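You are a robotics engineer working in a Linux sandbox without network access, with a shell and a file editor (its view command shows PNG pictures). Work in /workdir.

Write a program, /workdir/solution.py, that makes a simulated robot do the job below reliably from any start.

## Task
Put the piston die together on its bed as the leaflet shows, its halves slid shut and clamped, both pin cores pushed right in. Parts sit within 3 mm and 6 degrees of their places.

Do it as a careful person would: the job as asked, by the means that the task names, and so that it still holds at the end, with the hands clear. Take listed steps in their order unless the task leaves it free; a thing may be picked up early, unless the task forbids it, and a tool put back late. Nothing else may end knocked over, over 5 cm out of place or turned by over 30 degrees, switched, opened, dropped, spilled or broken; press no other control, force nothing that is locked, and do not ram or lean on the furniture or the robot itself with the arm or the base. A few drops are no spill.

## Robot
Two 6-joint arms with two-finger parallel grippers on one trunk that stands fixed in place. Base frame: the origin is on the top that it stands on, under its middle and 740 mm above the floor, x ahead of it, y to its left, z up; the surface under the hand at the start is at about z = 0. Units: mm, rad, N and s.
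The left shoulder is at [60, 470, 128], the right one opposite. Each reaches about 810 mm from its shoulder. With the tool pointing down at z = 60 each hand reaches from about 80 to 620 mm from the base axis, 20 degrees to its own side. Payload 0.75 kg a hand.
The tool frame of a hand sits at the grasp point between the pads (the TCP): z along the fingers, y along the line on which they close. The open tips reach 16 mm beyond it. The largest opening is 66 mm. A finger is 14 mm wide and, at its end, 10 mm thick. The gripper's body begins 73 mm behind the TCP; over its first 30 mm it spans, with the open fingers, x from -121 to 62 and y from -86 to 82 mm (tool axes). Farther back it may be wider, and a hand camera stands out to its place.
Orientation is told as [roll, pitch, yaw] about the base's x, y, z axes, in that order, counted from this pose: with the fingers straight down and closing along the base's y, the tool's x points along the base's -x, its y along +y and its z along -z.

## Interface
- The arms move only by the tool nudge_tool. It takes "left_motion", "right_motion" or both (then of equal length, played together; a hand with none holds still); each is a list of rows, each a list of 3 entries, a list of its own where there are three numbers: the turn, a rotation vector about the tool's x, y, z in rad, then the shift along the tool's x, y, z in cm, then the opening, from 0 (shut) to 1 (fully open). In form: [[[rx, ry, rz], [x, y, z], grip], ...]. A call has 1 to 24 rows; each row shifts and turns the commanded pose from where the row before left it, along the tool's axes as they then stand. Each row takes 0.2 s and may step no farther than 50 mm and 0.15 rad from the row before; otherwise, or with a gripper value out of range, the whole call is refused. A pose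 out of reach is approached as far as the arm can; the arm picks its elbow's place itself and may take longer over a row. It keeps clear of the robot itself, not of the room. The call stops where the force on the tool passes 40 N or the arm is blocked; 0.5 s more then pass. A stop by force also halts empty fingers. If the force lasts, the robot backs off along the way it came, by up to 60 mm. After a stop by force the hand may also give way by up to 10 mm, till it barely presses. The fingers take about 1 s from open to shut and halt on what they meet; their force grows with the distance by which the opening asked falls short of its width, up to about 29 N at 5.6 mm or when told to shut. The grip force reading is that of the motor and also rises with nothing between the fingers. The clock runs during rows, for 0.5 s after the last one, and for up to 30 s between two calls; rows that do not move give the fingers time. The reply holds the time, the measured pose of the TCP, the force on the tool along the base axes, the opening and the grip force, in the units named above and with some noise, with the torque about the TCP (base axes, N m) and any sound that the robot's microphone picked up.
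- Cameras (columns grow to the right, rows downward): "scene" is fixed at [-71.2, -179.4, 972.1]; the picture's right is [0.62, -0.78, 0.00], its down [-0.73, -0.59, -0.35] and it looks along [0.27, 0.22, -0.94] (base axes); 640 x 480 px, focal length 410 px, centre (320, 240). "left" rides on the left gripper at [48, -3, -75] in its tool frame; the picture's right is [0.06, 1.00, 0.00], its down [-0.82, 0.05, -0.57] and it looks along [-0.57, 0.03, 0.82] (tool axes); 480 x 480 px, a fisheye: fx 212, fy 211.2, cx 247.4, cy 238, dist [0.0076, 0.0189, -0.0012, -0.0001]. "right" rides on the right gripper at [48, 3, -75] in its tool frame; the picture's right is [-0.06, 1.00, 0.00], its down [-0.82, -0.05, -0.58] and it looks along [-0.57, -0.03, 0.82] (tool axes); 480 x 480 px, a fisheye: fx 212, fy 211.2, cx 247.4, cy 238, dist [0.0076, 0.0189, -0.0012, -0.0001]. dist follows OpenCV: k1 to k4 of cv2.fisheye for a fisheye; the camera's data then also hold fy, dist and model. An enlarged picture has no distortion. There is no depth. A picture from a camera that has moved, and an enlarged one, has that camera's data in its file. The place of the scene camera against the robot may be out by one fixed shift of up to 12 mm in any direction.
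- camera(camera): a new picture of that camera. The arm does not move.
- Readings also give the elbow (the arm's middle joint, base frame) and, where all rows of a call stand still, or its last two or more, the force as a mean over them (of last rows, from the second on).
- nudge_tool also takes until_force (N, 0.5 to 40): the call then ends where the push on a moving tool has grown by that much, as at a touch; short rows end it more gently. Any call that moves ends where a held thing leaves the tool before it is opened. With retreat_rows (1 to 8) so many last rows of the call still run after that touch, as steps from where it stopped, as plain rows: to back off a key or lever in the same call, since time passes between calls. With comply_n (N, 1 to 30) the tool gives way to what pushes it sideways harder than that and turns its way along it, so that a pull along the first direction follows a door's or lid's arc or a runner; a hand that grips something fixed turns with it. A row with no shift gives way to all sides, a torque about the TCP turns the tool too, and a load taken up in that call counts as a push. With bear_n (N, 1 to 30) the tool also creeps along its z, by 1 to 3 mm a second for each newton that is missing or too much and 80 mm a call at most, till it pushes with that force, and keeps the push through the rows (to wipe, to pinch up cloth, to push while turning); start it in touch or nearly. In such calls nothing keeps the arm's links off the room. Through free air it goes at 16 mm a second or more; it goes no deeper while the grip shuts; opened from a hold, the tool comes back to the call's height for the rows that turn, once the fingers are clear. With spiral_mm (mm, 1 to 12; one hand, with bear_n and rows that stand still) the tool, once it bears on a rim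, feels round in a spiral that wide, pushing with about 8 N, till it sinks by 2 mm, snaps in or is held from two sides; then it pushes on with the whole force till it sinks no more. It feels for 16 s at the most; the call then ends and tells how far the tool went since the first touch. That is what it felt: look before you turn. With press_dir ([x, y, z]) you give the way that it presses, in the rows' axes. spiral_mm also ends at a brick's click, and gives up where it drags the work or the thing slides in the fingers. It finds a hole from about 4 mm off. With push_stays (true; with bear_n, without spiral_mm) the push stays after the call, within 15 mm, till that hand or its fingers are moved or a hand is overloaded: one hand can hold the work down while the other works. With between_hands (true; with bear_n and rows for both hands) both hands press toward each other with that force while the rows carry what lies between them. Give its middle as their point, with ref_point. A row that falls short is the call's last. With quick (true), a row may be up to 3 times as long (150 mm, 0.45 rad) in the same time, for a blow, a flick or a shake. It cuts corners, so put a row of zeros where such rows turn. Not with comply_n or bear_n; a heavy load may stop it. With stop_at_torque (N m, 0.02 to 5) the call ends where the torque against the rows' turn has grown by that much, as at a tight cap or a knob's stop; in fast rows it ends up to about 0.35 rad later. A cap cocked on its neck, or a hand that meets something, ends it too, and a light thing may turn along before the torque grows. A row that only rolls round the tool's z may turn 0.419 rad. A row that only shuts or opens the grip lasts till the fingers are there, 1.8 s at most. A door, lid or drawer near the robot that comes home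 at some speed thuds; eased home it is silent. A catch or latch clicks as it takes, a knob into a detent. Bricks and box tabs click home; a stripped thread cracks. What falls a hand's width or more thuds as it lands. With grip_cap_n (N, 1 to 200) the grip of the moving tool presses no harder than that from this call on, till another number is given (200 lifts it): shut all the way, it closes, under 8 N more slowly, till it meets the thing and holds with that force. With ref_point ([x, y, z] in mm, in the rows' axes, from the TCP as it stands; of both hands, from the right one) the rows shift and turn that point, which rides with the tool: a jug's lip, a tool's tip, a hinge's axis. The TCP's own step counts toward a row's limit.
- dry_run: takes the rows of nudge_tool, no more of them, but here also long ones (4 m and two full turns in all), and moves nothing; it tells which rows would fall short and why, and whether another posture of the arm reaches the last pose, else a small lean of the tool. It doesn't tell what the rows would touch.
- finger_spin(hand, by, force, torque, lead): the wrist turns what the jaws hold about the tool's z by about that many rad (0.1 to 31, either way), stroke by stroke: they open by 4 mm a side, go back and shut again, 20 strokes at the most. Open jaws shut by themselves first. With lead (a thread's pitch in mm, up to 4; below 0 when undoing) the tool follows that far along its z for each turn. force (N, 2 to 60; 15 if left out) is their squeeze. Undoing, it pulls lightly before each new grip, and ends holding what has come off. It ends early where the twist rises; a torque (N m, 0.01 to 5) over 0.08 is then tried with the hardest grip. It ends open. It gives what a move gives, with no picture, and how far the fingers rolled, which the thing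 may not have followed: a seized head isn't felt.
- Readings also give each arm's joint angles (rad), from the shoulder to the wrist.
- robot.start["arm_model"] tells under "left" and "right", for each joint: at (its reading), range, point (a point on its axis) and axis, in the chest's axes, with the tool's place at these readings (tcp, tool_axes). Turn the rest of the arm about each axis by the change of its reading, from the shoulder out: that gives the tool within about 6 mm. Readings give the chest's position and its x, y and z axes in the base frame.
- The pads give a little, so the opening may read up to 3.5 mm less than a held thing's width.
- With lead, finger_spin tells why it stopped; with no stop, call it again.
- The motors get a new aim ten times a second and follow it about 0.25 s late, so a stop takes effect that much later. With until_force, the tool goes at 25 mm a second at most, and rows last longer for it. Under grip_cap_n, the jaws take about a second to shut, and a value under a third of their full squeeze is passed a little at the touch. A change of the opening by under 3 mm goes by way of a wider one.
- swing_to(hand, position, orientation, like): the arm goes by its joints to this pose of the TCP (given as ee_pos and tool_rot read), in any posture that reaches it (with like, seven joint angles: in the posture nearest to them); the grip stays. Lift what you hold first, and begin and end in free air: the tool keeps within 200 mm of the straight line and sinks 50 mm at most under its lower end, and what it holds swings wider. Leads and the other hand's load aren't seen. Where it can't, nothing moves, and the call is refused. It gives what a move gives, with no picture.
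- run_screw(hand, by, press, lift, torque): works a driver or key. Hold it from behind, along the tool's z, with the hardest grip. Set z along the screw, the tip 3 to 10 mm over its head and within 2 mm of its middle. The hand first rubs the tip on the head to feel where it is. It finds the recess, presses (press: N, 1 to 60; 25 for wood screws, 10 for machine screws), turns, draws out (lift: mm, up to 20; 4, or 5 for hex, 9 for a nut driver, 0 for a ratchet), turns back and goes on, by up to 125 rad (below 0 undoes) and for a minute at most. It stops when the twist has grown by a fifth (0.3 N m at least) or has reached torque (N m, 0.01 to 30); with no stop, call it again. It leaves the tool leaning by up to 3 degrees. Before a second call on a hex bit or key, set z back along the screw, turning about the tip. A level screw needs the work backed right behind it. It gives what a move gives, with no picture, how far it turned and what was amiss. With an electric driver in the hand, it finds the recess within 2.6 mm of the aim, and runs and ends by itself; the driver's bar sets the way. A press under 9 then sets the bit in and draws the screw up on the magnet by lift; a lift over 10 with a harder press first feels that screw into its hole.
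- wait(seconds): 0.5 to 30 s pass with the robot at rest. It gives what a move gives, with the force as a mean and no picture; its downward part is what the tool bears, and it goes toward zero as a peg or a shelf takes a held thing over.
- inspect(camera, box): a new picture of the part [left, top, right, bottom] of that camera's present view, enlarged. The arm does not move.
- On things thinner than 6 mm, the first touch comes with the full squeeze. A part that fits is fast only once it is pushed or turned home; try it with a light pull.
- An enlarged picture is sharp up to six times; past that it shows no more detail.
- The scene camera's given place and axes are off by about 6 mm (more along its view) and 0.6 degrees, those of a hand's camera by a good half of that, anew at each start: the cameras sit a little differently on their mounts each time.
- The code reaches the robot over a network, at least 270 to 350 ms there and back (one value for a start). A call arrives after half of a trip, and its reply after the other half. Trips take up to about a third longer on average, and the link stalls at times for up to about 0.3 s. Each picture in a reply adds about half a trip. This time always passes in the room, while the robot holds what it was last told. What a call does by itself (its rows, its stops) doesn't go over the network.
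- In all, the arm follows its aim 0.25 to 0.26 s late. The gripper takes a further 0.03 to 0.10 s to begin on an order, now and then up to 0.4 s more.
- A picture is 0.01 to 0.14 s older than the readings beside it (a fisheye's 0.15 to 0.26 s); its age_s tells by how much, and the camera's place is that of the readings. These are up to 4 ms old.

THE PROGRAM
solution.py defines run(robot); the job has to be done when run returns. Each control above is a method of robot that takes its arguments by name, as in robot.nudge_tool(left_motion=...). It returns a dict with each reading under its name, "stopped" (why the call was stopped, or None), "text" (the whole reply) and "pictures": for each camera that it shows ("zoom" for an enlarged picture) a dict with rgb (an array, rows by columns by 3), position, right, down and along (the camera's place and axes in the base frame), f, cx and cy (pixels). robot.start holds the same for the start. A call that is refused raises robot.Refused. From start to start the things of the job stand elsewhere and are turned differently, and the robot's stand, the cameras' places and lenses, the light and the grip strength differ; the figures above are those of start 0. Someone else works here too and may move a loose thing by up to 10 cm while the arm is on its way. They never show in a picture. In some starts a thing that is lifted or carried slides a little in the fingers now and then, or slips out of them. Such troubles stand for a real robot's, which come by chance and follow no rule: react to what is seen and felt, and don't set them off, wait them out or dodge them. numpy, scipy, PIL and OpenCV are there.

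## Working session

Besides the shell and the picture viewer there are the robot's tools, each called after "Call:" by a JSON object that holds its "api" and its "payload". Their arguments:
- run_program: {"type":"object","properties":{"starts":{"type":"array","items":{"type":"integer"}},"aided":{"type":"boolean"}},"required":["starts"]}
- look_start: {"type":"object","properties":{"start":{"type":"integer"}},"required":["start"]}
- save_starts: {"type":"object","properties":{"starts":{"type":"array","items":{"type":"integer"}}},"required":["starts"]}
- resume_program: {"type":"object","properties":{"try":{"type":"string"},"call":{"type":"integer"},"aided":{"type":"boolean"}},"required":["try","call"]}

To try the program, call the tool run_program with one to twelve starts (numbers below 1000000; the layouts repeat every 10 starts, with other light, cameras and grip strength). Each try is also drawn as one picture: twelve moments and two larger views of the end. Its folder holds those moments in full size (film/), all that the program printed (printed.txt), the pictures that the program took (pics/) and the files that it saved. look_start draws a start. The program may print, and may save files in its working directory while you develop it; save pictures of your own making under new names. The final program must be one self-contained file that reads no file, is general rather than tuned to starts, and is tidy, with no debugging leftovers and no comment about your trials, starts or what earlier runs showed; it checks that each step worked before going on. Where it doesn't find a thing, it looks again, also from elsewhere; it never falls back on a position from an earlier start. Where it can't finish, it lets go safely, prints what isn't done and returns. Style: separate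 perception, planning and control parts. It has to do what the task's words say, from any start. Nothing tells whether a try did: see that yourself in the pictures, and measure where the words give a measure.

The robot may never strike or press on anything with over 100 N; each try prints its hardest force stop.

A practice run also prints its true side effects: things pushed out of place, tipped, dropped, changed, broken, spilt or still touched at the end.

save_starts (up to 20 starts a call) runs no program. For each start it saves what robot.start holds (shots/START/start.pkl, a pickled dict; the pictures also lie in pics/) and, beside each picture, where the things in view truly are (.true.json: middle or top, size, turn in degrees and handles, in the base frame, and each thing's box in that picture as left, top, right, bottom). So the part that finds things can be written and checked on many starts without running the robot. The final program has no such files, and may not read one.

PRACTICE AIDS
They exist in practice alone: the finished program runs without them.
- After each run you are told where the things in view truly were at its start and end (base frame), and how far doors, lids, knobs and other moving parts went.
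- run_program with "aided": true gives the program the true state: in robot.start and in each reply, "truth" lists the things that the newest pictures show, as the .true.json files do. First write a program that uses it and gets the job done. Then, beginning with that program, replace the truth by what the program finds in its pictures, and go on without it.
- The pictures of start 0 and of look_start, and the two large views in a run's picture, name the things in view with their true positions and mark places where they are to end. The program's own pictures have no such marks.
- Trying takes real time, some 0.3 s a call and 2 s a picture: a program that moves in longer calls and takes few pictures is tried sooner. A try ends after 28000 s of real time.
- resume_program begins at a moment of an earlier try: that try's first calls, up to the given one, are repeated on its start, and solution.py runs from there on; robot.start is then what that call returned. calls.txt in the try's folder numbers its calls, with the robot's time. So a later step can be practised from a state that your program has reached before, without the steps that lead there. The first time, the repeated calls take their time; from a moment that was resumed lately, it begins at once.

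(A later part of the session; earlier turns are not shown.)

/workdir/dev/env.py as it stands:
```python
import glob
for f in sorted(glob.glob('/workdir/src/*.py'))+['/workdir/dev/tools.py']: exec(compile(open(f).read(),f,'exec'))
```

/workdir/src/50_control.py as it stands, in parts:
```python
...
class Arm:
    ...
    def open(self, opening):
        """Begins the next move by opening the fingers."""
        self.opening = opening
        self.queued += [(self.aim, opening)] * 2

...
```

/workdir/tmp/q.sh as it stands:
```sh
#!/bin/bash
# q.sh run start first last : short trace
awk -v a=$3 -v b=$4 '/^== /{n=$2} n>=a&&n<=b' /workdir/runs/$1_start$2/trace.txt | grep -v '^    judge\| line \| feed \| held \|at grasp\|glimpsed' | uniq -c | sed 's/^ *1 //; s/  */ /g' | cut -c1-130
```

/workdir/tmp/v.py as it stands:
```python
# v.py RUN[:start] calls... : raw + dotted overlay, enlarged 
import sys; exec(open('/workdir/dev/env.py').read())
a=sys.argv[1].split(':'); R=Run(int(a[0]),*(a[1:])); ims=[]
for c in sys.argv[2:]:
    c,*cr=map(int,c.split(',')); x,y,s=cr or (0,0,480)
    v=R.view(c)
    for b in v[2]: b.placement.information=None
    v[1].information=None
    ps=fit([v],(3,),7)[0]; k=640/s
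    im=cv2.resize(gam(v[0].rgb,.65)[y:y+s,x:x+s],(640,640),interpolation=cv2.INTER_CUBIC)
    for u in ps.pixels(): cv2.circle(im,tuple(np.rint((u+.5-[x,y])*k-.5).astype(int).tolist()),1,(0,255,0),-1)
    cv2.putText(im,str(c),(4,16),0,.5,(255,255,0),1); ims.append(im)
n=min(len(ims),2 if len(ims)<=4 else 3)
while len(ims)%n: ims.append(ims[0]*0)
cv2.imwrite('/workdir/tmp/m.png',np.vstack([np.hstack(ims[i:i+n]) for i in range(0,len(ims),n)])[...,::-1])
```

Call:
{"api": "run_program", "payload": {"starts": [155,156,157,158,159,160,161,162,163,164]}}

```text
start 155: the program ran to its end; ended at 942 s after 426 calls; force stops 0; side effects: none; picture: runs/042_start155/film.png
truly, at the start (base frame, mm): side core middle [275.0, 371.0, 28.0], turned 90.0 degrees; side core middle [275.0, 269.0, 28.0], turned -90.0 degrees; wedge core middle [275.0, 320.0, 28.0], turned -90.0 degrees; left die half middle [334.0, 167.0, 24.0], turned -106.0 degrees; die clamp middle [123.0, 200.0, 17.0], turned -56.0 degrees; pin core middle [170.0, 286.0, 15.0], turned 0.0 degrees; dowel middle [206.0, -385.0, 19.0], turned -90.0 degrees; right die half middle [205.0, -201.0, 24.0], turned -97.0 degrees; die clamp middle [129.0, 146.0, 17.0], turned -63.0 degrees; pin core middle [170.0, -286.0, 15.0], turned 180.0 degrees; dowel middle [254.0, -385.0, 19.0], turned -90.0 degrees; ring insert middle [20.0, 279.0, 5.0], turned -76.0 degrees; crown die middle [340.0, -246.0, 12.0], turned -91.0 degrees; feeder sleeve middle [45.0, -88.0, 18.0], turned -59.0 degrees; foam filter middle [37.0, -261.0, 9.0], turned -91.0 degrees; pouring cup middle [95.0, -292.0, 20.0], turned -86.0 degrees
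truly, at the end (base frame, mm): side core middle [210.0, 12.0, 35.0], turned 90.0 degrees; side core middle [210.0, -12.0, 35.0], turned -90.0 degrees; wedge core middle [210.0, 0.0, 35.0], turned 90.0 degrees; left die half middle [197.0, 22.0, 46.0], turned -90.0 degrees; die clamp middle [130.0, 0.0, 67.0], turned -90.0 degrees; pin core middle [210.0, 40.0, 42.0], turned 108.0 degrees; dowel middle [239.0, -26.0, 75.0], turned -179.0 degrees; right die half middle [197.0, -22.0, 46.0], turned -90.0 degrees; die clamp middle [261.0, 0.0, 67.0], turned 89.0 degrees; pin core middle [211.0, -40.0, 42.0], turned 70.0 degrees; dowel middle [239.0, 27.0, 75.0], turned 134.0 degrees; crown die middle [215.0, 1.0, 82.0], turned -90.0 degrees; feeder sleeve middle [211.0, 1.0, 98.0], turned 163.0 degrees; pouring cup middle [161.0, 0.0, 90.0], turned -94.0 degrees; leaflet middle [510.0, -131.0, 133.0], turned -89.0 degrees

start 156: the program ran to its end; ended at 1011 s after 465 calls; force stops 0; side effects: none; picture: runs/042_start156/film.png
truly, at the start (base frame, mm): side core middle [275.0, 421.0, 28.0], turned 90.0 degrees; side core middle [275.0, 319.0, 28.0], turned -90.0 degrees; wedge core middle [275.0, 370.0, 28.0], turned -90.0 degrees; left die half middle [169.0, 210.0, 24.0], turned -117.0 degrees; die clamp middle [81.0, 109.0, 17.0], turned -116.0 degrees; pin core middle [170.0, 336.0, 15.0], turned 0.0 degrees; dowel middle [206.0, -335.0, 19.0], turned -90.0 degrees; right die half middle [193.0, -116.0, 24.0], turned -51.0 degrees; die clamp middle [12.0, 235.0, 17.0], turned -93.0 degrees; pin core middle [170.0, -236.0, 15.0], turned 180.0 degrees; dowel middle [254.0, -335.0, 19.0], turned -90.0 degrees; ring insert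 middle [67.0, 321.0, 5.0], turned -58.0 degrees; crown die middle [357.0, -198.0, 12.0], turned -107.0 degrees; feeder sleeve middle [57.0, -68.0, 18.0], turned -106.0 degrees; foam filter middle [59.0, -183.0, 9.0], turned -72.0 degrees; pouring cup middle [96.0, -291.0, 20.0], turned -110.0 degrees
truly, at the end (base frame, mm): side core middle [210.0, 62.0, 35.0], turned 90.0 degrees; side core middle [210.0, 38.0, 35.0], turned -90.0 degrees; wedge core middle [210.0, 50.0, 35.0], turned 90.0 degrees; left die half middle [197.0, 72.0, 46.0], turned -90.0 degrees; die clamp middle [259.0, 51.0, 67.0], turned -90.0 degrees; pin core middle [210.0, 91.0, 42.0], turned 78.0 degrees; dowel middle [239.0, 24.0, 75.0], turned -58.0 degrees; right die half middle [197.0, 28.0, 46.0], turned -90.0 degrees; die clamp middle [132.0, 49.0, 67.0], turned -90.0 degrees; pin core middle [210.0, 9.0, 42.0], turned 83.0 degrees; dowel middle [239.0, 76.0, 75.0], turned -103.0 degrees; crown die middle [214.0, 51.0, 82.0], turned -90.0 degrees; feeder sleeve middle [210.0, 50.0, 98.0], turned 125.0 degrees; foam filter middle [161.0, 50.0, 69.0], turned 75.0 degrees; pouring cup middle [161.0, 50.0, 90.0], turned -37.0 degrees; leaflet middle [457.0, 128.0, 133.0], turned -103.0 degrees

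start 157: the program ran to its end; ended at 41 s after 24 calls; force stops 0; side effects: none; picture: runs/042_start157/film.png
truly, at the start (base frame, mm): side core middle [275.0, 321.0, 28.0], turned 90.0 degrees; side core middle [275.0, 219.0, 28.0], turned -90.0 degrees; wedge core middle [275.0, 270.0, 28.0], turned -90.0 degrees; left die half middle [324.0, 134.0, 24.0], turned -102.0 degrees; die clamp middle [34.0, 119.0, 17.0], turned -114.0 degrees; pin core middle [170.0, 236.0, 15.0], turned 0.0 degrees; dowel middle [206.0, -435.0, 19.0], turned -90.0 degrees; right die half middle [338.0, -133.0, 24.0], turned -129.0 degrees; die clamp middle [142.0, 152.0, 17.0], turned -88.0 degrees; pin core middle [170.0, -336.0, 15.0], turned 180.0 degrees; dowel middle [254.0, -435.0, 19.0], turned -90.0 degrees; ring insert middle [44.0, 246.0, 5.0], turned -100.0 degrees; crown die middle [358.0, -320.0, 12.0], turned -61.0 degrees; feeder sleeve middle [-13.0, -93.0, 18.0], turned -66.0 degrees; foam filter middle [140.0, -176.0, 9.0], turned -122.0 degrees; pouring cup middle [12.0, -313.0, 20.0], turned -96.0 degrees
truly, at the end (base frame, mm): side core middle [275.0, 321.0, 28.0], turned 90.0 degrees; side core middle [275.0, 219.0, 28.0], turned -90.0 degrees; wedge core middle [275.0, 270.0, 28.0], turned -90.0 degrees; left die half middle [324.0, 134.0, 24.0], turned -102.0 degrees; die clamp middle [34.0, 119.0, 17.0], turned -114.0 degrees; pin core middle [170.0, 236.0, 15.0], turned 0.0 degrees; dowel middle [206.0, -435.0, 19.0], turned -90.0 degrees; right die half middle [338.0, -133.0, 24.0], turned -129.0 degrees; die clamp middle [142.0, 152.0, 17.0], turned -88.0 degrees; pin core middle [170.0, -336.0, 15.0], turned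 180.0 degrees; dowel middle [254.0, -435.0, 19.0], turned -90.0 degrees; ring insert middle [44.0, 246.0, 5.0], turned -100.0 degrees; crown die middle [358.0, -320.0, 12.0], turned -61.0 degrees; feeder sleeve middle [-13.0, -93.0, 18.0], turned -66.0 degrees; foam filter middle [140.0, -176.0, 9.0], turned -122.0 degrees; pouring cup middle [12.0, -313.0, 20.0], turned -96.0 degrees

start 158: the program ran to its end; ended at 1024 s after 477 calls; force stops 0; side effects: none; picture: runs/042_start158/film.png
truly, at the start (base frame, mm): side core middle [275.0, 321.0, 28.0], turned 90.0 degrees; side core middle [275.0, 219.0, 28.0], turned -90.0 degrees; wedge core middle [275.0, 270.0, 28.0], turned -90.0 degrees; left die half middle [294.0, 112.0, 24.0], turned -114.0 degrees; die clamp middle [153.0, 97.0, 17.0], turned -103.0 degrees; pin core middle [170.0, 236.0, 15.0], turned 0.0 degrees; dowel middle [206.0, -435.0, 19.0], turned -90.0 degrees; right die half middle [307.0, -226.0, 24.0], turned -85.0 degrees; die clamp middle [66.0, 196.0, 17.0], turned -78.0 degrees; pin core middle [170.0, -336.0, 15.0], turned 180.0 degrees; dowel middle [254.0, -435.0, 19.0], turned -90.0 degrees; ring insert middle [54.0, 287.0, 5.0], turned -64.0 degrees; crown die middle [268.0, -312.0, 12.0], turned -89.0 degrees; feeder sleeve middle [116.0, -161.0, 18.0], turned -113.0 degrees; foam filter middle [-1.0, -204.0, 9.0], turned -109.0 degrees; pouring cup middle [159.0, -253.0, 20.0], turned -99.0 degrees
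truly, at the end (base frame, mm): side core middle [210.0, -38.0, 35.0], turned 90.0 degrees; wedge core middle [210.0, -50.0, 35.0], turned 90.0 degrees; left die half middle [197.0, -28.0, 46.0], turned -90.0 degrees; die clamp middle [260.0, -50.0, 67.0], turned -90.0 degrees; pin core middle [210.0, -9.0, 42.0], turned 78.0 degrees; dowel middle [239.0, -75.0, 75.0], turned 150.0 degrees; right die half middle [197.0, -72.0, 46.0], turned -90.0 degrees; die clamp middle [132.0, -50.0, 67.0], turned 90.0 degrees; pin core middle [210.0, -90.0, 42.0], turned 155.0 degrees; dowel middle [240.0, -23.0, 75.0], turned 141.0 degrees; crown die middle [215.0, -48.0, 82.0], turned -92.0 degrees; feeder sleeve middle [211.0, -48.0, 98.0], turned -130.0 degrees; pouring cup middle [161.0, -50.0, 90.0], turned -98.0 degrees

start 159: the program ran to its end; ended at 1003 s after 449 calls; force stops 0; side effects: none; picture: runs/042_start159/film.png
truly, at the start (base frame, mm): side core middle [275.0, 371.0, 28.0], turned 90.0 degrees; side core middle [275.0, 269.0, 28.0], turned -90.0 degrees; wedge core middle [275.0, 320.0, 28.0], turned -90.0 degrees; left die half middle [181.0, 186.0, 24.0], turned -81.0 degrees; die clamp middle [11.0, 130.0, 17.0], turned -71.0 degrees; pin core middle [170.0, 286.0, 15.0], turned 0.0 degrees; dowel middle [206.0, -385.0, 19.0], turned -90.0 degrees; right die half middle [211.0, -169.0, 24.0], turned -81.0 degrees; die clamp middle [89.0, 276.0, 17.0], turned -67.0 degrees; pin core middle [170.0, -286.0, 15.0], turned 180.0 degrees; dowel middle [254.0, -385.0, 19.0], turned -90.0 degrees; ring insert middle [14.0, 276.0, 5.0], turned -119.0 degrees; crown die middle [316.0, -291.0, 12.0], turned -115.0 degrees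; feeder sleeve middle [70.0, -37.0, 18.0], turned -101.0 degrees; foam filter middle [75.0, -228.0, 9.0], turned -90.0 degrees; pouring cup middle [11.0, -238.0, 20.0], turned -77.0 degrees
truly, at the end (base frame, mm): side core middle [210.0, 12.0, 35.0], turned 90.0 degrees; wedge core middle [210.0, 0.0, 35.0], turned 90.0 degrees; left die half middle [197.0, 22.0, 46.0], turned -90.0 degrees; die clamp middle [264.0, 0.0, 67.0], turned 89.0 degrees; pin core middle [210.0, 41.0, 42.0], turned 89.0 degrees; dowel middle [239.0, -26.0, 75.0], turned 76.0 degrees; right die half middle [197.0, -22.0, 46.0], turned -91.0 degrees; die clamp middle [133.0, 1.0, 67.0], turned -91.0 degrees; pin core middle [210.0, -41.0, 42.0], turned 92.0 degrees; dowel middle [239.0, 26.0, 75.0], turned 0.0 degrees; crown die middle [215.0, 1.0, 82.0], turned -90.0 degrees; feeder sleeve middle [211.0, 1.0, 98.0], turned 82.0 degrees; foam filter middle [160.0, 1.0, 69.0], turned 67.0 degrees; pouring cup middle [160.0, 1.0, 90.0], turned -76.0 degrees; leaflet middle [504.0, 91.0, 133.0], turned -97.0 degrees

start 160: the program ran to its end; ended at 1073 s after 460 calls; force stops 0; side effects: none; picture: runs/042_start160/film.png
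truly, at the start (base frame, mm): side core middle [275.0, 421.0, 28.0], turned 90.0 degrees; side core middle [275.0, 319.0, 28.0], turned -90.0 degrees; wedge core middle [275.0, 370.0, 28.0], turned -90.0 degrees; left die half middle [235.0, 186.0, 24.0], turned -103.0 degrees; die clamp middle [69.0, 140.0, 17.0], turned -73.0 degrees; pin core middle [170.0, 336.0, 15.0], turned 0.0 degrees; dowel middle [206.0, -335.0, 19.0], turned -90.0 degrees; right die half middle [268.0, -100.0, 24.0], turned -106.0 degrees; die clamp middle [108.0, 283.0, 17.0], turned -94.0 degrees; pin core middle [170.0, -236.0, 15.0], turned 180.0 degrees; dowel middle [254.0, -335.0, 19.0], turned -90.0 degrees; ring insert middle [32.0, 334.0, 5.0], turned -81.0 degrees; crown die middle [368.0, -226.0, 12.0], turned -96.0 degrees; feeder sleeve middle [9.0, -105.0, 18.0], turned -66.0 degrees; foam filter middle [8.0, -162.0, 9.0], turned -98.0 degrees; pouring cup middle [41.0, -274.0, 20.0], turned -121.0 degrees
truly, at the end (base frame, mm): side core middle [210.0, 62.0, 35.0], turned 90.0 degrees; side core middle [210.0, 38.0, 35.0], turned -90.0 degrees; wedge core middle [210.0, 50.0, 35.0], turned 90.0 degrees; left die half middle [197.0, 72.0, 46.0], turned -90.0 degrees; die clamp middle [260.0, 50.0, 67.0], turned -91.0 degrees; pin core middle [210.0, 91.0, 42.0], turned 81.0 degrees; dowel middle [239.0, 24.0, 75.0], turned -163.0 degrees; right die half middle [197.0, 28.0, 46.0], turned -90.0 degrees; die clamp middle [133.0, 50.0, 67.0], turned 90.0 degrees; pin core middle [210.0, 10.0, 42.0], turned 98.0 degrees; dowel middle [239.0, 76.0, 75.0], turned -149.0 degrees; crown die middle [215.0, 50.0, 82.0], turned -90.0 degrees; feeder sleeve middle [210.0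, 50.0, 98.0], turned -108.0 degrees; foam filter middle [161.0, 50.0, 69.0], turned -95.0 degrees; pouring cup middle [161.0, 50.0, 90.0], turned -44.0 degrees; leaflet middle [509.0, 110.0, 133.0], turned -83.0 degrees

start 161: the program ran to its end; ended at 1045 s after 487 calls; force stops 0; side effects: none; picture: runs/042_start161/film.png
truly, at the start (base frame, mm): side core middle [275.0, 371.0, 28.0], turned 90.0 degrees; side core middle [275.0, 269.0, 28.0], turned -90.0 degrees; wedge core middle [275.0, 320.0, 28.0], turned -90.0 degrees; left die half middle [304.0, 185.0, 24.0], turned -96.0 degrees; die clamp middle [52.0, 81.0, 17.0], turned -101.0 degrees; pin core middle [170.0, 286.0, 15.0], turned 0.0 degrees; dowel middle [206.0, -385.0, 19.0], turned -90.0 degrees; right die half middle [333.0, -164.0, 24.0], turned -102.0 degrees; die clamp middle [-8.0, 141.0, 17.0], turned -90.0 degrees; pin core middle [170.0, -286.0, 15.0], turned 180.0 degrees; dowel middle [254.0, -385.0, 19.0], turned -90.0 degrees; ring insert middle [103.0, 224.0, 5.0], turned -122.0 degrees; crown die middle [355.0, -307.0, 12.0], turned -54.0 degrees; feeder sleeve middle [26.0, -114.0, 18.0], turned -111.0 degrees; foam filter middle [130.0, -162.0, 9.0], turned -69.0 degrees; pouring cup middle [14.0, -309.0, 20.0], turned -88.0 degrees
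truly, at the end (base frame, mm): side core middle [210.0, 12.0, 35.0], turned 90.0 degrees; side core middle [210.0, -12.0, 35.0], turned -90.0 degrees; wedge core middle [210.0, 0.0, 35.0], turned 90.0 degrees; left die half middle [197.0, 22.0, 46.0], turned -91.0 degrees; die clamp middle [261.0, -1.0, 67.0], turned 88.0 degrees; pin core middle [211.0, 41.0, 42.0], turned 95.0 degrees; dowel middle [239.0, -26.0, 75.0], turned 75.0 degrees; right die half middle [197.0, -22.0, 46.0], turned -91.0 degrees; die clamp middle [133.0, 1.0, 67.0], turned -91.0 degrees; pin core middle [210.0, -40.0, 42.0], turned 66.0 degrees; dowel middle [240.0, 26.0, 75.0], turned -16.0 degrees; crown die middle [215.0, 0.0, 82.0], turned -90.0 degrees; feeder sleeve middle [211.0, 0.0, 98.0], turned 130.0 degrees; foam filter middle [161.0, 0.0, 69.0], turned 83.0 degrees; pouring cup middle [161.0, 0.0, 90.0], turned 46.0 degrees

start 162: the program ran to its end; ended at 1431 s after 617 calls; force stops 0; side effects: none; picture: runs/042_start162/film.png
truly, at the start (base frame, mm): side core middle [275.0, 421.0, 28.0], turned 90.0 degrees; side core middle [275.0, 319.0, 28.0], turned -90.0 degrees; wedge core middle [275.0, 370.0, 28.0], turned -90.0 degrees; left die half middle [237.0, 210.0, 24.0], turned -60.0 degrees; die clamp middle [85.0, 176.0, 17.0], turned -121.0 degrees; pin core middle [170.0, 336.0, 15.0], turned 0.0 degrees; dowel middle [206.0, -335.0, 19.0], turned -90.0 degrees; right die half middle [295.0, -109.0, 24.0], turned -82.0 degrees; die clamp middle [132.0, 187.0, 17.0], turned -113.0 degrees; pin core middle [170.0, -236.0, 15.0], turned 180.0 degrees; dowel middle [254.0, -335.0, 19.0], turned -90.0 degrees; ring insert middle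 [27.0, 300.0, 5.0], turned -85.0 degrees; crown die middle [336.0, -219.0, 12.0], turned -74.0 degrees; feeder sleeve middle [37.0, -109.0, 18.0], turned -129.0 degrees; foam filter middle [1.0, -161.0, 9.0], turned -112.0 degrees; pouring cup middle [0.0, -291.0, 20.0], turned -122.0 degrees
truly, at the end (base frame, mm): side core middle [210.0, 62.0, 35.0], turned 90.0 degrees; wedge core middle [210.0, 50.0, 35.0], turned 90.0 degrees; left die half middle [197.0, 72.0, 46.0], turned -90.0 degrees; die clamp middle [132.0, 50.0, 67.0], turned 90.0 degrees; pin core middle [210.0, 91.0, 42.0], turned 76.0 degrees; dowel middle [239.0, 25.0, 75.0], turned 62.0 degrees; right die half middle [197.0, 28.0, 46.0], turned -90.0 degrees; die clamp middle [260.0, 50.0, 67.0], turned 90.0 degrees; pin core middle [210.0, 10.0, 42.0], turned 155.0 degrees; dowel middle [240.0, 76.0, 75.0], turned 135.0 degrees; crown die middle [215.0, 51.0, 82.0], turned -91.0 degrees; feeder sleeve middle [211.0, 52.0, 98.0], turned -171.0 degrees; foam filter middle [161.0, 50.0, 69.0], turned 38.0 degrees; pouring cup middle [161.0, 50.0, 90.0], turned -46.0 degrees
5:ok316 8:ok199

start 163: the program ran to its end; ended at 1154 s after 532 calls; force stops 0; side effects: none; picture: runs/042_start163/film.png
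truly, at the start (base frame, mm): side core middle [275.0, 421.0, 28.0], turned 90.0 degrees; side core middle [275.0, 319.0, 28.0], turned -90.0 degrees; wedge core middle [275.0, 370.0, 28.0], turned -90.0 degrees; left die half middle [300.0, 192.0, 24.0], turned -117.0 degrees; die clamp middle [183.0, 204.0, 17.0], turned -98.0 degrees; pin core middle [170.0, 336.0, 15.0], turned 0.0 degrees; dowel middle [206.0, -335.0, 19.0], turned -90.0 degrees; right die half middle [219.0, -113.0, 24.0], turned -57.0 degrees; die clamp middle [1.0, 219.0, 17.0], turned -116.0 degrees; pin core middle [170.0, -236.0, 15.0], turned 180.0 degrees; dowel middle [254.0, -335.0, 19.0], turned -90.0 degrees; ring insert middle [121.0, 260.0, 5.0], turned -54.0 degrees; crown die middle [340.0, -249.0, 12.0], turned -66.0 degrees; feeder sleeve middle [49.0, -140.0, 18.0], turned -63.0 degrees; foam filter middle [99.0, -180.0, 9.0], turned -80.0 degrees; pouring cup middle [92.0, -257.0, 20.0], turned -66.0 degrees
truly, at the end (base frame, mm): side core middle [210.0, 62.0, 35.0], turned 90.0 degrees; side core middle [210.0, 38.0, 35.0], turned -90.0 degrees; wedge core middle [210.0, 50.0, 35.0], turned 90.0 degrees; left die half middle [197.0, 72.0, 46.0], turned -90.0 degrees; die clamp middle [260.0, 50.0, 67.0], turned -90.0 degrees; pin core middle [211.0, 90.0, 42.0], turned 86.0 degrees; dowel middle [239.0, 75.0, 75.0], turned -60.0 degrees; right die half middle [197.0, 28.0, 46.0], turned -90.0 degrees; die clamp middle [132.0, 50.0, 67.0], turned 90.0 degrees; pin core middle [210.0, 9.0, 42.0], turned 75.0 degrees; dowel middle [239.0, 24.0, 75.0], turned -164.0 degrees; crown die middle [214.0, 49.0, 82.0], turned -90.0 degrees; feeder sleeve middle [210.0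, 48.0, 98.0], turned -48.0 degrees; foam filter middle [160.0, 50.0, 69.0], turned 66.0 degrees; pouring cup middle [160.0, 50.0, 90.0], turned 1.0 degrees; leaflet middle [515.0, 152.0, 133.0], turned -91.0 degrees

start 164: the program ran to its end; ended at 1567 s after 706 calls; force stops 0; side effects: none; picture: runs/042_start164/film.png
truly, at the start (base frame, mm): side core middle [275.0, 421.0, 28.0], turned 90.0 degrees; side core middle [275.0, 319.0, 28.0], turned -90.0 degrees; wedge core middle [275.0, 370.0, 28.0], turned -90.0 degrees; left die half middle [184.0, 198.0, 24.0], turned -86.0 degrees; die clamp middle [132.0, 258.0, 17.0], turned -57.0 degrees; pin core middle [170.0, 336.0, 15.0], turned 0.0 degrees; dowel middle [206.0, -335.0, 19.0], turned -90.0 degrees; right die half middle [240.0, -150.0, 24.0], turned -82.0 degrees; die clamp middle [71.0, 179.0, 17.0], turned -84.0 degrees; pin core middle [170.0, -236.0, 15.0], turned 180.0 degrees; dowel middle [254.0, -335.0, 19.0], turned -90.0 degrees; ring insert middle [45.0, 342.0, 5.0], turned -74.0 degrees; crown die middle [346.0, -245.0, 12.0], turned -113.0 degrees; feeder sleeve middle [78.0, -85.0, 18.0], turned -119.0 degrees; foam filter middle [64.0, -156.0, 9.0], turned -86.0 degrees; pouring cup middle [17.0, -271.0, 20.0], turned -117.0 degrees
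truly, at the end (base frame, mm): side core middle [210.0, 62.0, 35.0], turned 90.0 degrees; side core middle [210.0, 38.0, 35.0], turned -90.0 degrees; wedge core middle [210.0, 50.0, 35.0], turned 90.0 degrees; left die half middle [197.0, 72.0, 46.0], turned -91.0 degrees; die clamp middle [130.0, 50.0, 67.0], turned -91.0 degrees; pin core middle [210.0, 91.0, 42.0], turned 23.0 degrees; dowel middle [239.0, 23.0, 75.0], turned -44.0 degrees; right die half middle [197.0, 27.0, 46.0], turned -91.0 degrees; die clamp middle [265.0, 49.0, 67.0], turned -91.0 degrees; pin core middle [210.0, 8.0, 42.0], turned 77.0 degrees; dowel middle [239.0, 75.0, 75.0], turned 37.0 degrees; ring insert middle [210.0, 49.0, 68.0], turned -120.0 degrees; crown die middle [332.0, -230.0, 12.0], turned -100.0 degrees; feeder sleeve middle [78.0, -85.0, 18.0], turned -119.0 degrees; foam filter middle [160.0, 49.0, 69.0], turned 64.0 degrees; pouring cup middle [17.0, -271.0, 20.0], turned -117.0 degrees
13:FAIL752
```

```bash
cd /workdir; cat runs/042_start157/trace.txt | cut -c1-200; for s in 155 159 156; do echo "--- $s"; awk '/^== /{n=$2} n==16' runs/042_start$s/trace.txt | sed 's/  */ /g' | cut -c1-120 | awk '/judge/{printf "%s",$0; next}{print}'; done
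```

```text
drops ()
  [3] !! stopped in row 19 (left hand): the arm was blocked; the commanded pose is now the measured one None left joints allow a turn about the tool's z of: [3.665, -2.269] | stopped in row 19 (left h
  [7] !! None None left hand out of reach, approached as far as the arm can: row 2 (row 2: joint 3, 5 at its end (1 is at the shoulder); short by 19.0 mm and 0.052 rad) | left joints allow a turn abou
looking round: the arm was stopped on its way
  [16] !! None None left hand out of reach, approached as far as the arm can: row 2 (row 2: joint 3, 5 at its end (1 is at the shoulder); short by 21.0 mm and 0.052 rad) | left joints allow a turn abo
  [20] !! stopped in row 18 (left hand): the arm was blocked; the commanded pose is now the measured one None left joints allow a turn about the tool's z of: [3.316, -2.618] | stopped in row 18 (left 
Not done: right side core, left side core, wedge core, left half, right half, far clamp, near clamp, left pin core, right pin core, ring insert, left dowel, right dowel, foam filter, crown die, pourin
end 40.6 30.647846937179565 {'swing_to': 4.9, 'nudge_tool': 15.3, 'dry_run': 4.2}
--- 155
== 16 last right pin core at call 394 t=867
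 judge [0.83 0.62] [398] done [ 0.36 -0.84 -0.03] 0.61
== 16 last left pin core at call 398 t=876
 judge [0.81 0.55] [402] done [ 0.04 0.69 -0.02] 0.75
== 16 last near clamp at call 402 t=889
 judge [0.72 0.71] [407] done [-1.54 -0.17 0.53] 0.69
== 16 last far clamp at call 407 t=902
 judge [0.59 0.61] judge [0.53 0.6 ] judge [0.56 0.67] judge [0.53 0.62] judge [0.94 0.7 ] [411] done [ 3.5 -0.46 0.23] 0.35
 [416] at grasp [-0.61 -0.57 2.57]
 [418] at grasp [-1.06 0.7 -2.33]
 [419] at grasp [-0.74 0.07 -0.2 ]
 [421] held True [0.6 0.02 0.92] [-0.33 2.96 -0.5 ] 29.2
 [423] shifted -0.30 [0.26 0.18 0. ]
 judge [0.93 0.73] [425] done [ 0.2 0.18 -0.12] 0.52
The die is put together.
end 941.4 1027.3170945644379 {'swing_to': 1.3, 'nudge_tool': 476.0, 'camera': 65.1, 'dry_run': 22.5, 'inspect': 156.4}
--- 159
== 16 last right pin core at call 370 t=838
 judge [0.82 0.67] [373] done [ 0.21 -1.25 -0.02] 0.65
== 16 last left pin core at call 373 t=845
 judge [0.83 0.71] [377] done [-0.16 1.01 -0.02] 0.36
== 16 last near clamp at call 377 t=858
 judge [0.7 0.85] [382] done [-2.16 0.07 0.61] 0.73
 [387] at grasp [-0.06 0.36 -0.95]
 [391] shifted 1.91 [-1.34 0.24 0. ]
 [393] shifted 2.03 [-1.21 0.09 0. ]
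 [395] shifted 2.31 [-0.32 0.18 0. ]
 judge [0.95 0.8 ] [397] done [0.05 0.2 1.04] 0.33
== 16 last far clamp at call 397 t=898
 judge [0.56 0.59] judge [0.39 0.61] judge [0.87 0.65] [401] done [ 2.3 -0.07 3.99] 0.44
 [404] pressed [-0.03 0.15 -0.71] [-0.9 -1.7 9.7]
 judge [0.59 0.61] judge [0.45 0.59] judge [0.82 0.67] [407] done [2.61 0.29 3.27] 0.35
 [410] pressed [-0.42 0.3 -0.63] [2.5 5.4 2.8]
 judge [0.57 0.58] judge [0.41 0.63] judge [0.82 0.67] [413] done [2.47 0.16 3.08] 0.31
far clamp: the clamp isn't right home
 judge [0.57 0.59] judge [0.55 0.59] judge [0.79 0.65] [418] done [2.19 0.06 3.78] 0.48
 [421] pressed [-0.52 -0.14 -0.51] [-1.6 -2.3 11.6]
 judge [0.58 0.61] judge [0.41 0.64] judge [0.76 0.67] [424] done [2.49 0.19 3.44] 0.54
 [427] pressed [-0.51 -0.14 -0.77] [2.5 5.5 3.2]
 judge [0.59 0.57] judge [0.68 0.67] judge [0.8 0.66] [430] done [2.44 0.3 3.33] 0.47
far clamp: the clamp isn't right home
 judge [0.56 0.57] judge [0.41 0.61] judge [0.74 0.64] [435] done [2.3 0.17 3.63] 0.45
 [438] pressed [-0.99 -0.58 -0.43] [ 1.4 2.1 12.3]
 judge [0.58 0.6 ] judge [0.47 0.6 ] judge [0.82 0.68] [441] done [2.32 0.11 3.3 ] 0.36
 [444] pressed [ 0.85 -0.53 -0.9 ] [0. 3.6 0.8]
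 judge [0.56 0.61] judge [0.55 0.69] judge [0.8 0.68] [447] done [2.43 0.12 3.18] 0.43
far clamp: the clamp isn't right home
Not done: far clamp
end 1002.8 1110.7547886371613 {'swing_to': 1.3, 'nudge_tool': 503.3, 'camera': 68.0, 'dry_run': 28.4, 'inspect': 170.6}
--- 156
== 16 last right pin core at call 397 t=881
 judge [0.79 0.59] [401] done [-0.13 -0.79 -0.03] 0.44
== 16 last left pin core at call 401 t=889
 judge [0.84 0.61] [405] done [ 0.04 0.73 -0.02] 0.29
== 16 last near clamp at call 405 t=902
 judge [0.58 0.74] judge [0.45 0.66] judge [0.53 0.63] judge [0.35 0.58] judge [0.56 0.69] judge [0.9 0.77] [409] done [-3.34 -0.14 1.19] 0.41
 [414] at grasp [-0.96 0.24 0.03]
 [418] shifted 2.04 [-3.88 -0.22 0. ]
 [420] shifted 2.20 [-3.8 -0.38 0. ]
 [422] shifted 2.29 [-3.62 -0.65 0. ]
 [424] shifted 2.34 [-3.41 -0.72 0. ]
 judge [0.66 0.7 ] judge [0.59 0.61] judge [0.39 0.57] judge [0.45 0.5 ] judge [0.56 0.62] judge [0.95 0.71] [426] done [-2.96 -0.59 1.54] 0.40
 [431] at grasp [ 1.16 -0.51 0.19]
 [435] shifted 2.15 [-2.64 -0.41 0. ]
 [437] shifted 2.11 [-2.14 -0.27 0. ]
 [439] shifted 2.13 [-2. -0.42 0. ]
 [441] shifted 1.92 [-1.66 -0.77 0. ]
 judge [0.95 0.8 ] [443] done [-1.52 -0.47 1.89] 0.61
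== 16 last far clamp at call 443 t=969
 judge [0.57 0.41] judge [0.56 0.4 ] judge [0.57 0.51] judge [0.56 0.51] judge [0.44 0.52] judge [0.37 0.39] judge [0.96 0.56] [447] done [ 4.55 -0.25 0.57] 0.29
 [452] at grasp [ 0.14 -0.34 -0.26]
 [456] shifted 0.27 [ 2.54 -0.19 0. ]
 [458] held True [ 0.37 0.04 -0.23] [-0.23 1.37 -0.04] 29.3
 [458] shifted 0.47 [0.81 0. 0. ]
 [460] held True [-0.58 -0.05 0.37] [ 0.29 -1.79 -0.09] 29.3
 [460] shifted -0.02 [ 2.21 -0.2 0. ]
 [462] shifted 0.09 [-0.49 0.61 0. ]
 judge [0.91 0.7 ] [464] done [-1.1 0.35 -0.04] 0.64
The die is put together.
end 1010.9 1209.7580864429474 {'swing_to': 1.0, 'nudge_tool': 594.9, 'camera': 64.3, 'dry_run': 25.4, 'inspect': 186.4}
```

```bash
cd /workdir; awk '/^== /{n=$2} n==9' runs/042_start164/trace.txt | sed 's/  */ /g' | cut -c1-120; tmp/q.sh 042 164 13 13 | head -30; echo; tmp/q.sh 042 162 5 5; tmp/q.sh 042 162 8 8
```

```text
== 9 ring insert at call 230 t=514 wall=593 cpu=79
 [237] glimpsed ring insert [ 43.68 332.03 -0. ] 0.02 -0.60
 [237] found ring insert [ 43.68 332.03 -0. ] 0.02 -0.60
 [238] grasp left 14.15 51.80 0.02 0.00 ring insert
 [243] at grasp [-2.38 0.23 -0.56]
 [244] at grasp [-0.22 0.1 0.34]
 [246] look failed
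 [246] held True [0.59 0.28 0.17] [ 0.35 0.71 -1.03] 50.8
 [250] held True slip [-1.26 -0.2 -0.69] [-1.03 -6.01 -0.23] 50.5
 [252] held True [-0.58 -0.14 1.31] [-0.6 -3.04 -0.13] 50.5
 [252] line 5.18 [-0.17 -0.84 0. ] 3.70
 [254] held True [ 0.38 0.17 -0.96] [0.3 2.2 0.11] 50.5
 [254] line 5.89 [ 1.55 -0.47 0. ] 2.06
 [256] line 4.24 [ 0.6 -0.4 0. ] 2.21
 [258] held True [-0.07 0.02 0.18] [-0.15 -1.28 -0.07] 50.5
 [258] line 3.38 [ 0.49 -0.18 0. ] 1.48
 [259] feed 11.09 [-0.48 -0.21 0. ] [ 0.9 -5.6 4.1]
 [260] feed 7.19 [0.01 0.49 0. ] [-1.5 5.1 0.7]
 [264] pressed [ 0.46 1.64 -5.34] [-1.4 1.8 16. ]
 [265] pressed [ 0.52 2.09 -4.54] [-2.4 4.7 19.3]
 [266] !! stopped in row 4 (left hand): the held thing left the tool; the commanded pose is now the measured one None le
 judge [0.63 0.45]
 judge [0.64 0.45]
 judge [0.64 0.46]
 judge [0.5 0.49]
 [268] done [-0.67 -0.43 1.22] 1.21
== 13 crown die at call 370 t=809 wall=932 cpu=131
 [371] grasp right 4.56 37.70 0.04 0.00 crown die
 [378] look failed
 [391] fed 5.48 [ 0.53 1.36 -0. ]
 [405] fed 8.30 [0.81 0.85 0. ]
crown die: the crown die doesn't go in
 [410] grasp right 4.95 37.70 0.28 0.00 crown die
 [418] look failed
 [431] fed 5.60 [0.06 0.42 0. ]
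 [447] fed 6.42 [-0.27 0.53 0. ]
crown die: the crown die doesn't go in
 [452] grasp right 5.19 37.70 0.35 0.00 crown die
 [460] look failed
 [475] fed 7.05 [0.37 0.54 0. ]
 [490] fed 7.97 [0.06 1.25 0. ]
crown die: the crown die doesn't go in
 [495] grasp right 5.25 37.70 0.39 0.00 crown die
 [503] look failed
 [524] fed 5.78 [-0.28 0.99 0. ]
 [535] fed 6.32 [-0.4 0.64 0. ]
crown die: the crown die doesn't go in
 [540] grasp right 5.68 37.70 0.21 0.00 crown die
 [548] look failed
 [563] fed 5.57 [0.06 0.98 0. ]
 [575] fed 6.16 [0.35 0.84 0. ]
crown die: the crown die doesn't go in
 [580] grasp right 5.72 37.70 0.27 0.00 crown die
 [588] look failed
 [609] fed 6.70 [0.61 0.66 0. ]
 [623] fed 6.87 [0.43 1.13 0. ]

== 5 far clamp at call 128 t=297 wall=407 cpu=64
 [130] grasp left 3.07 30.00 0.05 0.00 far clamp
far clamp: the clamp slipped out of the fingers
 [146] found clamp [184.33 343.3 40.03] 179.54 9.22
 [147] grasp left 10.46 30.00 0.46 0.00 [185. 225. 32.9 180. ]
 [163] fed 2.04 [-0.05 -0.1 0. ]
 [171] found clamp [185.31 224.14 33.25] 179.93 138.29
 [172] grasp left 9.35 15.80 40.06 50.00 [ 243.22 -110.75 14.9 90. ]
 [181] look failed
 [199] found clamp [ 243.86 -111.92 15.74] 95.23 150.53
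 [202] grasp right 7.61 15.80 45.23 50.00 [ 185. -125. 0. 0.]
 [213] look failed
 [219] look failed
 [229] found clamp [ 184.14 -124.63 -0.03] 0.34 29.79
 [230] grasp right 7.24 15.80 9.98 10.00 far clamp
 [237] look failed
 [244] centre 9.57 [0.79 0.27 0. ]
 [245] centre 5.08 [ 0.02 -0.61 0. ]
 [248] done [-0.78 0.27 0.4 ] 1.27
== 8 right pin core at call 296 t=707 wall=832 cpu=181
 [298] grasp right 9.55 21.20 0.55 0.00 right pin core
right pin core: the pin core slipped out of the fingers
 [313] found pin core [ 167.46 -104.38 20.32] 178.51 138.47
 [314] grasp right 43.27 21.20 50.39 41.00 [ 239. -125. 10.8 90. ]
 [325] look failed
 [329] look failed
 [331] look failed
 [342] found pin core [ 240.84 -123.1 11.78] 91.14 1.62
 [343] grasp right 8.40 21.20 1.14 0.00 right pin core
 [354] look failed
 [365] fed 22.32 [ 1.03 0.01 -1.76]
 [377] done [ 0.11 -0.77 0.06] 1.70
```

```bash
cd /workdir; python - <<'P'
import pickle,numpy as np
it=pickle.load(open('runs/042_start157/log.pkl','rb'))
for i,(n,k,r) in enumerate(it):
    if n=='dry_run': print(i,n,r['text'][:230].replace('\n',' | ')); continue
    print(i,n,k.get('hand',''),len(k.get('left_motion',[])),r.get('left_joint angles'),r.get('left_ee_pos'),r.get('left_tool_rot'),r.get('left_contact_force'),r.get('left_elbow'))
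print(it[0][2]['right_ee_pos'],it[0][2]['right_elbow'],it[0][2]['right_joint angles'])
print(it[3][2]['text'])
P
python - <<'P'
import cv2,glob
f=sorted(glob.glob('/workdir/runs/042_start157/film/*')); print(f)
P
```

```text
0 start  0 [1.124, 0.887, 0.0, 0.18, 0.0, 2.091, 1.119] [288.6, -7.8, 216.9] [0.014, 0.005, -0.005] [-0.4, 0.4, 0.2] [179.0, 225.6, 272.7]
1 swing_to right 0 [1.126, 0.894, 0.0, 0.152, 0.0, 2.103, 1.121] [288.2, -7.4, 220.2] [0.007, 0.003, -0.005] [0.2, -1.1, 2.4] [176.7, 227.0, 270.9]
2 swing_to left 0 [1.126, 0.92, 0.0, 0.154, 0.0, 2.107, 1.119] [288.8, -8.9, 206.1] [0.035, 0.016, -0.005] [0.2, 1.4, -0.3] [176.8, 224.6, 262.4]
3 nudge_tool  19 [0.733, 0.864, 0.0, 0.105, 0.003, 2.204, 0.742] [437.0, 129.3, 248.0] [0.019, 0.025, 0.007] [3.9, -3.6, 3.7] [258.2, 291.4, 275.7]
4 nudge_tool  4 [0.733, 0.873, 0.0, 0.099, 0.003, 2.169, 0.742] [442.8, 124.3, 245.2] [-0.002, 0.0, 0.007] [5.1, -5.6, 5.7] [257.1, 288.5, 274.1]
5 swing_to left 0 [0.726, 0.894, 0.0, 0.103, 0.0, 2.182, -0.058] [445.8, 127.8, 233.2] [-0.002, 0.037, -0.782] [5.3, -4.5, 5.5] [261.5, 287.3, 269.8]
6 dry_run every row is in reach
7 nudge_tool  17 [0.724, 0.899, 0.0, 0.105, -0.003, 2.187, -0.058] [446.1, 128.8, 229.7] [0.0, 0.049, -0.779] [4.5, -3.6, 3.7] [262.1, 288.5, 269.2]
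8 nudge_tool  4 [0.724, 0.904, 0.0, 0.094, -0.003, 2.152, -0.061] [451.9, 123.3, 229.5] [0.002, 0.007, -0.784] [9.4, -8.7, 7.8] [264.6, 289.8, 268.0]
9 swing_to left 0 [0.726, 0.944, 0.0, 0.086, -0.002, 2.175, -0.061] [451.3, 123.4, 210.5] [-0.002, 0.061, -0.786] [16.2, -14.1, 11.6] [272.1, 284.7, 257.7]
10 dry_run left hand would fall short: row 2, 3, 4, 5, 6, 7, 8, 9, 10, 11, 12, 13 (row 2: joint 3, 5 at its end (1 is at the shoulder); short by 16.0 mm and 0.035 rad; another posture of the arm reaches the last pose)
11 dry_run left hand would fall short: row 2, 3, 4, 5, 6, 7, 8, 9, 10, 11, 12, 13, 14, 17, 18, 19, 20 (row 2: joint 3, 5 at its end (1 is at the shoulder); short by 15.0 mm and 0.0 rad; another posture of the arm reaches the last pose)
12 dry_run left hand would fall short: row 2, 3, 4, 5, 6, 7, 8, 9, 10, 11, 12, 13, 14, 15, 16, 17, 18, 19 (row 2: joint 3, 5 at its end (1 is at the shoulder); short by 16.0 mm and 0.035 rad; another posture of the arm reaches the last pose)
13 dry_run left hand would fall short: row 1, 2, 3, 4, 5, 6, 7, 8, 9, 10, 11, 12, 13, 14 (row 1: joint 3, 5 at its end (1 is at the shoulder); short by 29.0 mm and 0.052 rad; another posture of the arm reaches the last pose)
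14 dry_run left hand would fall short: row 2, 3, 4, 5, 6, 7, 8, 9, 10, 11, 12, 13, 14, 15 (row 2: joint 3, 5 at its end (1 is at the shoulder); short by 47.0 mm and 0.0 rad; another posture of the arm reaches the last pose)
15 nudge_tool  0 [0.724, 0.948, 0.0, 0.084, -0.002, 2.176, -0.061] [451.2, 123.5, 209.0] [-0.002, 0.066, -0.785] [16.0, -14.2, 12.4] [267.5, 285.8, 254.4]
16 nudge_tool  18 [0.724, 0.949, 0.0, 0.084, -0.002, 2.176, -0.061] [451.2, 123.6, 208.8] [-0.002, 0.068, -0.785] [15.7, -13.5, 11.7] [267.0, 283.9, 251.6]
17 nudge_tool  4 [0.724, 0.942, 0.0, 0.098, -0.002, 2.142, -0.061] [455.8, 119.7, 207.9] [-0.002, 0.042, -0.785] [8.1, -7.7, 7.3] [270.0, 285.1, 256.0]
18 swing_to left 0 [0.726, 0.983, 0.0, 0.086, -0.002, 2.155, -0.061] [456.1, 119.0, 190.0] [-0.003, 0.084, -0.785] [16.9, -14.8, 11.6] [270.9, 281.4, 246.7]
19 dry_run every row is in reach
20 nudge_tool  18 [0.445, 0.836, 0.0, 0.136, -0.003, 2.182, 0.382] [518.9, 252.2, 254.3] [0.007, 0.009, -0.059] [6.9, -2.6, 4.9] [297.7, 356.7, 288.1]
21 nudge_tool  4 [0.445, 0.845, 0.0, 0.15, -0.003, 2.131, 0.382] [528.2, 247.7, 246.3] [-0.002, -0.016, -0.059] [-0.9, 0.4, -4.0] [298.9, 356.5, 283.2]
22 swing_to left 0 [0.435, 0.775, 0.0, 0.375, -0.002, 2.039, -0.346] [529.1, 252.1, 223.2] [-0.016, 0.044, -0.78] [8.0, -2.1, 1.6] [292.2, 363.5, 300.2]
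23 dry_run every row is in reach
24 nudge_tool  17 [0.347, -0.506, 0.0, 2.075, -0.003, 1.58, 0.346] [253.4, 400.8, 220.3] [0.005, 0.003, 0.0] [2.9, -0.8, 1.8] [-29.5, 500.4, 418.9]
[295.0, -405.2, 348.1] [30.9, -478.2, 430.3] [0.269, -0.297, 0.0, 1.471, 0.0, 1.979, 0.267]
t: 7.9
left_ee_pos: [437.0, 129.3, 248.0]
left_tool_rot: [0.019, 0.025, 0.007]
left_contact_force: [3.9, -3.6, 3.7]
left_mean force: [12.14, -10.83, 7.49]
left_wrist_torque: [-0.14, -0.09, -0.03]
left_finger_gap: 66.1
left_grasp_force: 0.1
left_joint angles: [0.733, 0.864, 0.0, 0.105, 0.003, 2.204, 0.742]
left_elbow: [258.2, 291.4, 275.7]
right_ee_pos: [295.1, -405.2, 346.7]
right_tool_rot: [-0.005, 0.017, 0.002]
right_contact_force: [0.8, -0.1, 0.0]
right_mean force: [0.11, -0.09, 0.98]
right_wrist_torque: [-0.02, -0.09, 0.03]
right_finger_gap: 66.1
right_grasp_force: 0.1
right_joint angles: [0.269, -0.293, 0.0, 1.475, 0.0, 1.979, 0.267]
right_elbow: [30.9, -476.5, 434.1]
left joints allow a turn about the tool's z of: [3.665, -2.269]
chest position: [0.1, -0.0, 128.0]
chest axes: [[1.0, 0.0, 0.0], [0.0, 1.0, 0.0], [0.0, 0.0, 1.0]]
stops so far: 1
stopped in row 19 (left hand): the arm was blocked; the commanded pose is now the measured one
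['/workdir/runs/042_start157/film/00_0s.png', '/workdir/runs/042_start157/film/01_8s.png', '/workdir/runs/042_start157/film/02_8s.png', '/workdir/runs/042_start157/film/03_13s.png', '/workdir/runs/042_start157/film/04_19s.png', '/workdir/runs/042_start157/film/05_19s.png', '/workdir/runs/042_start157/film/06_25s.png', '/workdir/runs/042_start157/film/07_25s.png', '/workdir/runs/042_start157/film/08_32s.png', '/workdir/runs/042_start157/film/09_41s.png', '/workdir/runs/042_start157/film/10_41s.png', '/workdir/runs/042_start157/film/11_41s.png']
```

View /workdir/runs/042_start157/film.png

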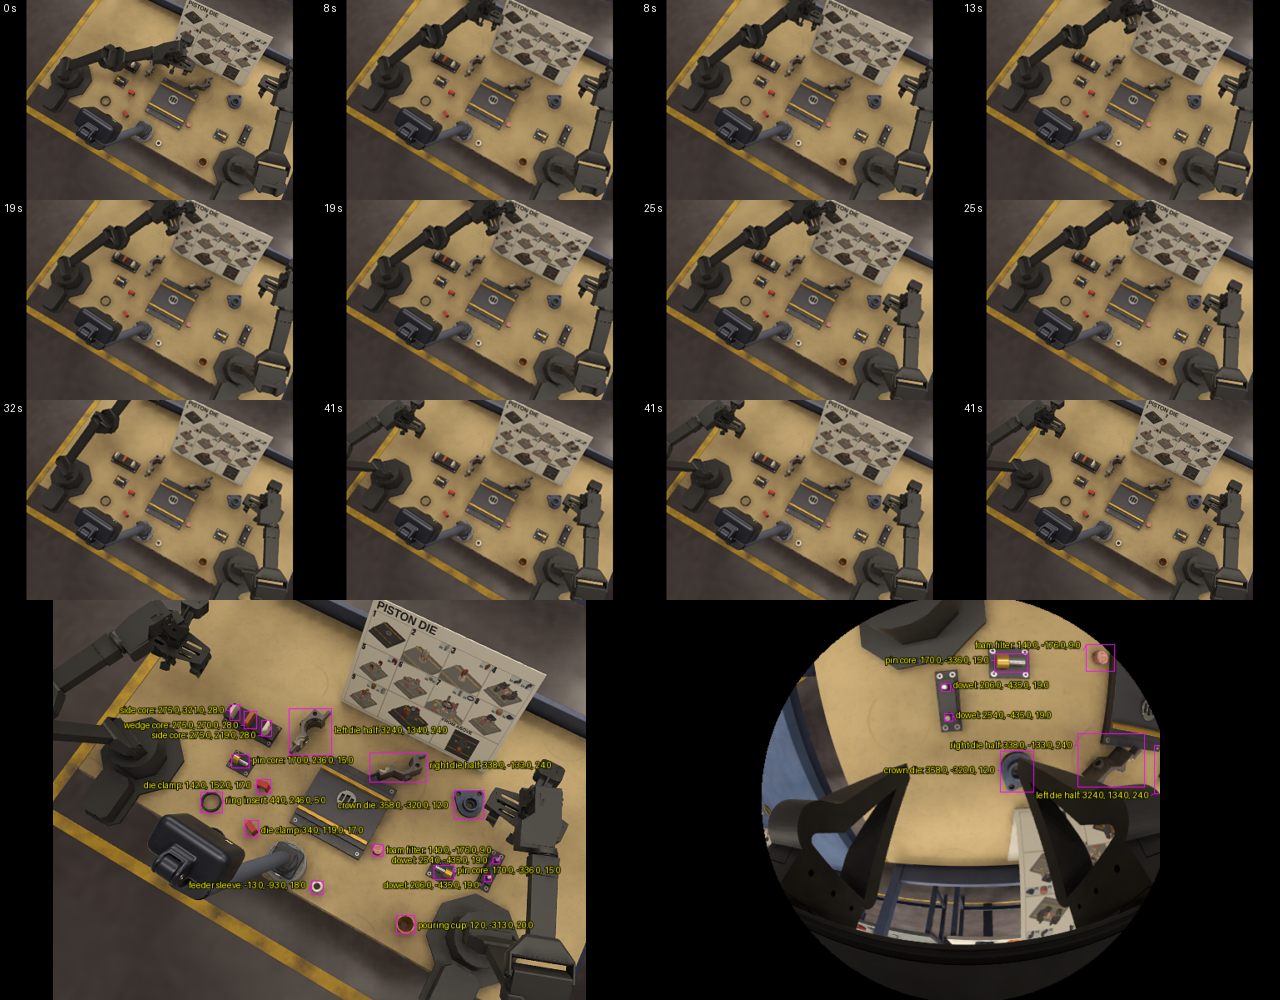

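```bash
cd /workdir; python - <<'P'
import pickle,glob,numpy as np
np.set_printoptions(precision=2,suppress=True,linewidth=170)
A=[]
for f in glob.glob('shots/*/start.pkl'):
    s=pickle.load(open(f,'rb')); A.append(s['left_ee_pos']+s['left_joint angles']+s['right_ee_pos']+s['right_joint angles'])
A=np.array(A); print(len(A)); print(A.min(0)); print(A.max(0)); print(np.sort(A[:,6])[:12]); print(np.sort(A[:,16])[:8])
P
python tmp/v.py 42:164 258 263 268 283;  python -c "
import cv2; im=cv2.imread('/workdir/tmp/m.png'); cv2.imwrite('/workdir/tmp/m.png',cv2.resize(im,None,fx=.9,fy=.9,interpolation=cv2.INTER_AREA))" || python - <<'P'
import pickle
print([c for c in pickle.load(open('/workdir/runs/042_start164/states.pkl','rb')) if 250<c<300])
P
```

```text
60
[ 284.4    -6.9   202.8     0.     -0.07    0.      0.25   -0.      1.49   -0.    256.4  -456.    219.1     0.05   -0.45    0.      1.23   -0.      1.55    0.05]
[ 397.    470.5   295.9     1.12    0.85    0.      1.73    0.      2.08    1.12  422.4  -200.1   341.      0.86    0.08    0.      1.88    0.      1.95    0.86]
[0.25 0.33 0.36 0.4  0.43 0.46 0.46 0.46 0.46 0.48 0.49 0.49]
[1.23 1.23 1.32 1.33 1.34 1.38 1.39 1.4 ]Traceback (most recent call last):
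  File "/workdir/tmp/v.py", line 6, in <module>
    v=R.view(c)
  File "/workdir/dev/tools.py", line 97, in view
    st=s.states[c]; cam=Placement(Pose(*st['cam']),(2,2,2,1,1,1)); out=[]
       ~~~~~~~~^^^
KeyError: 283
```

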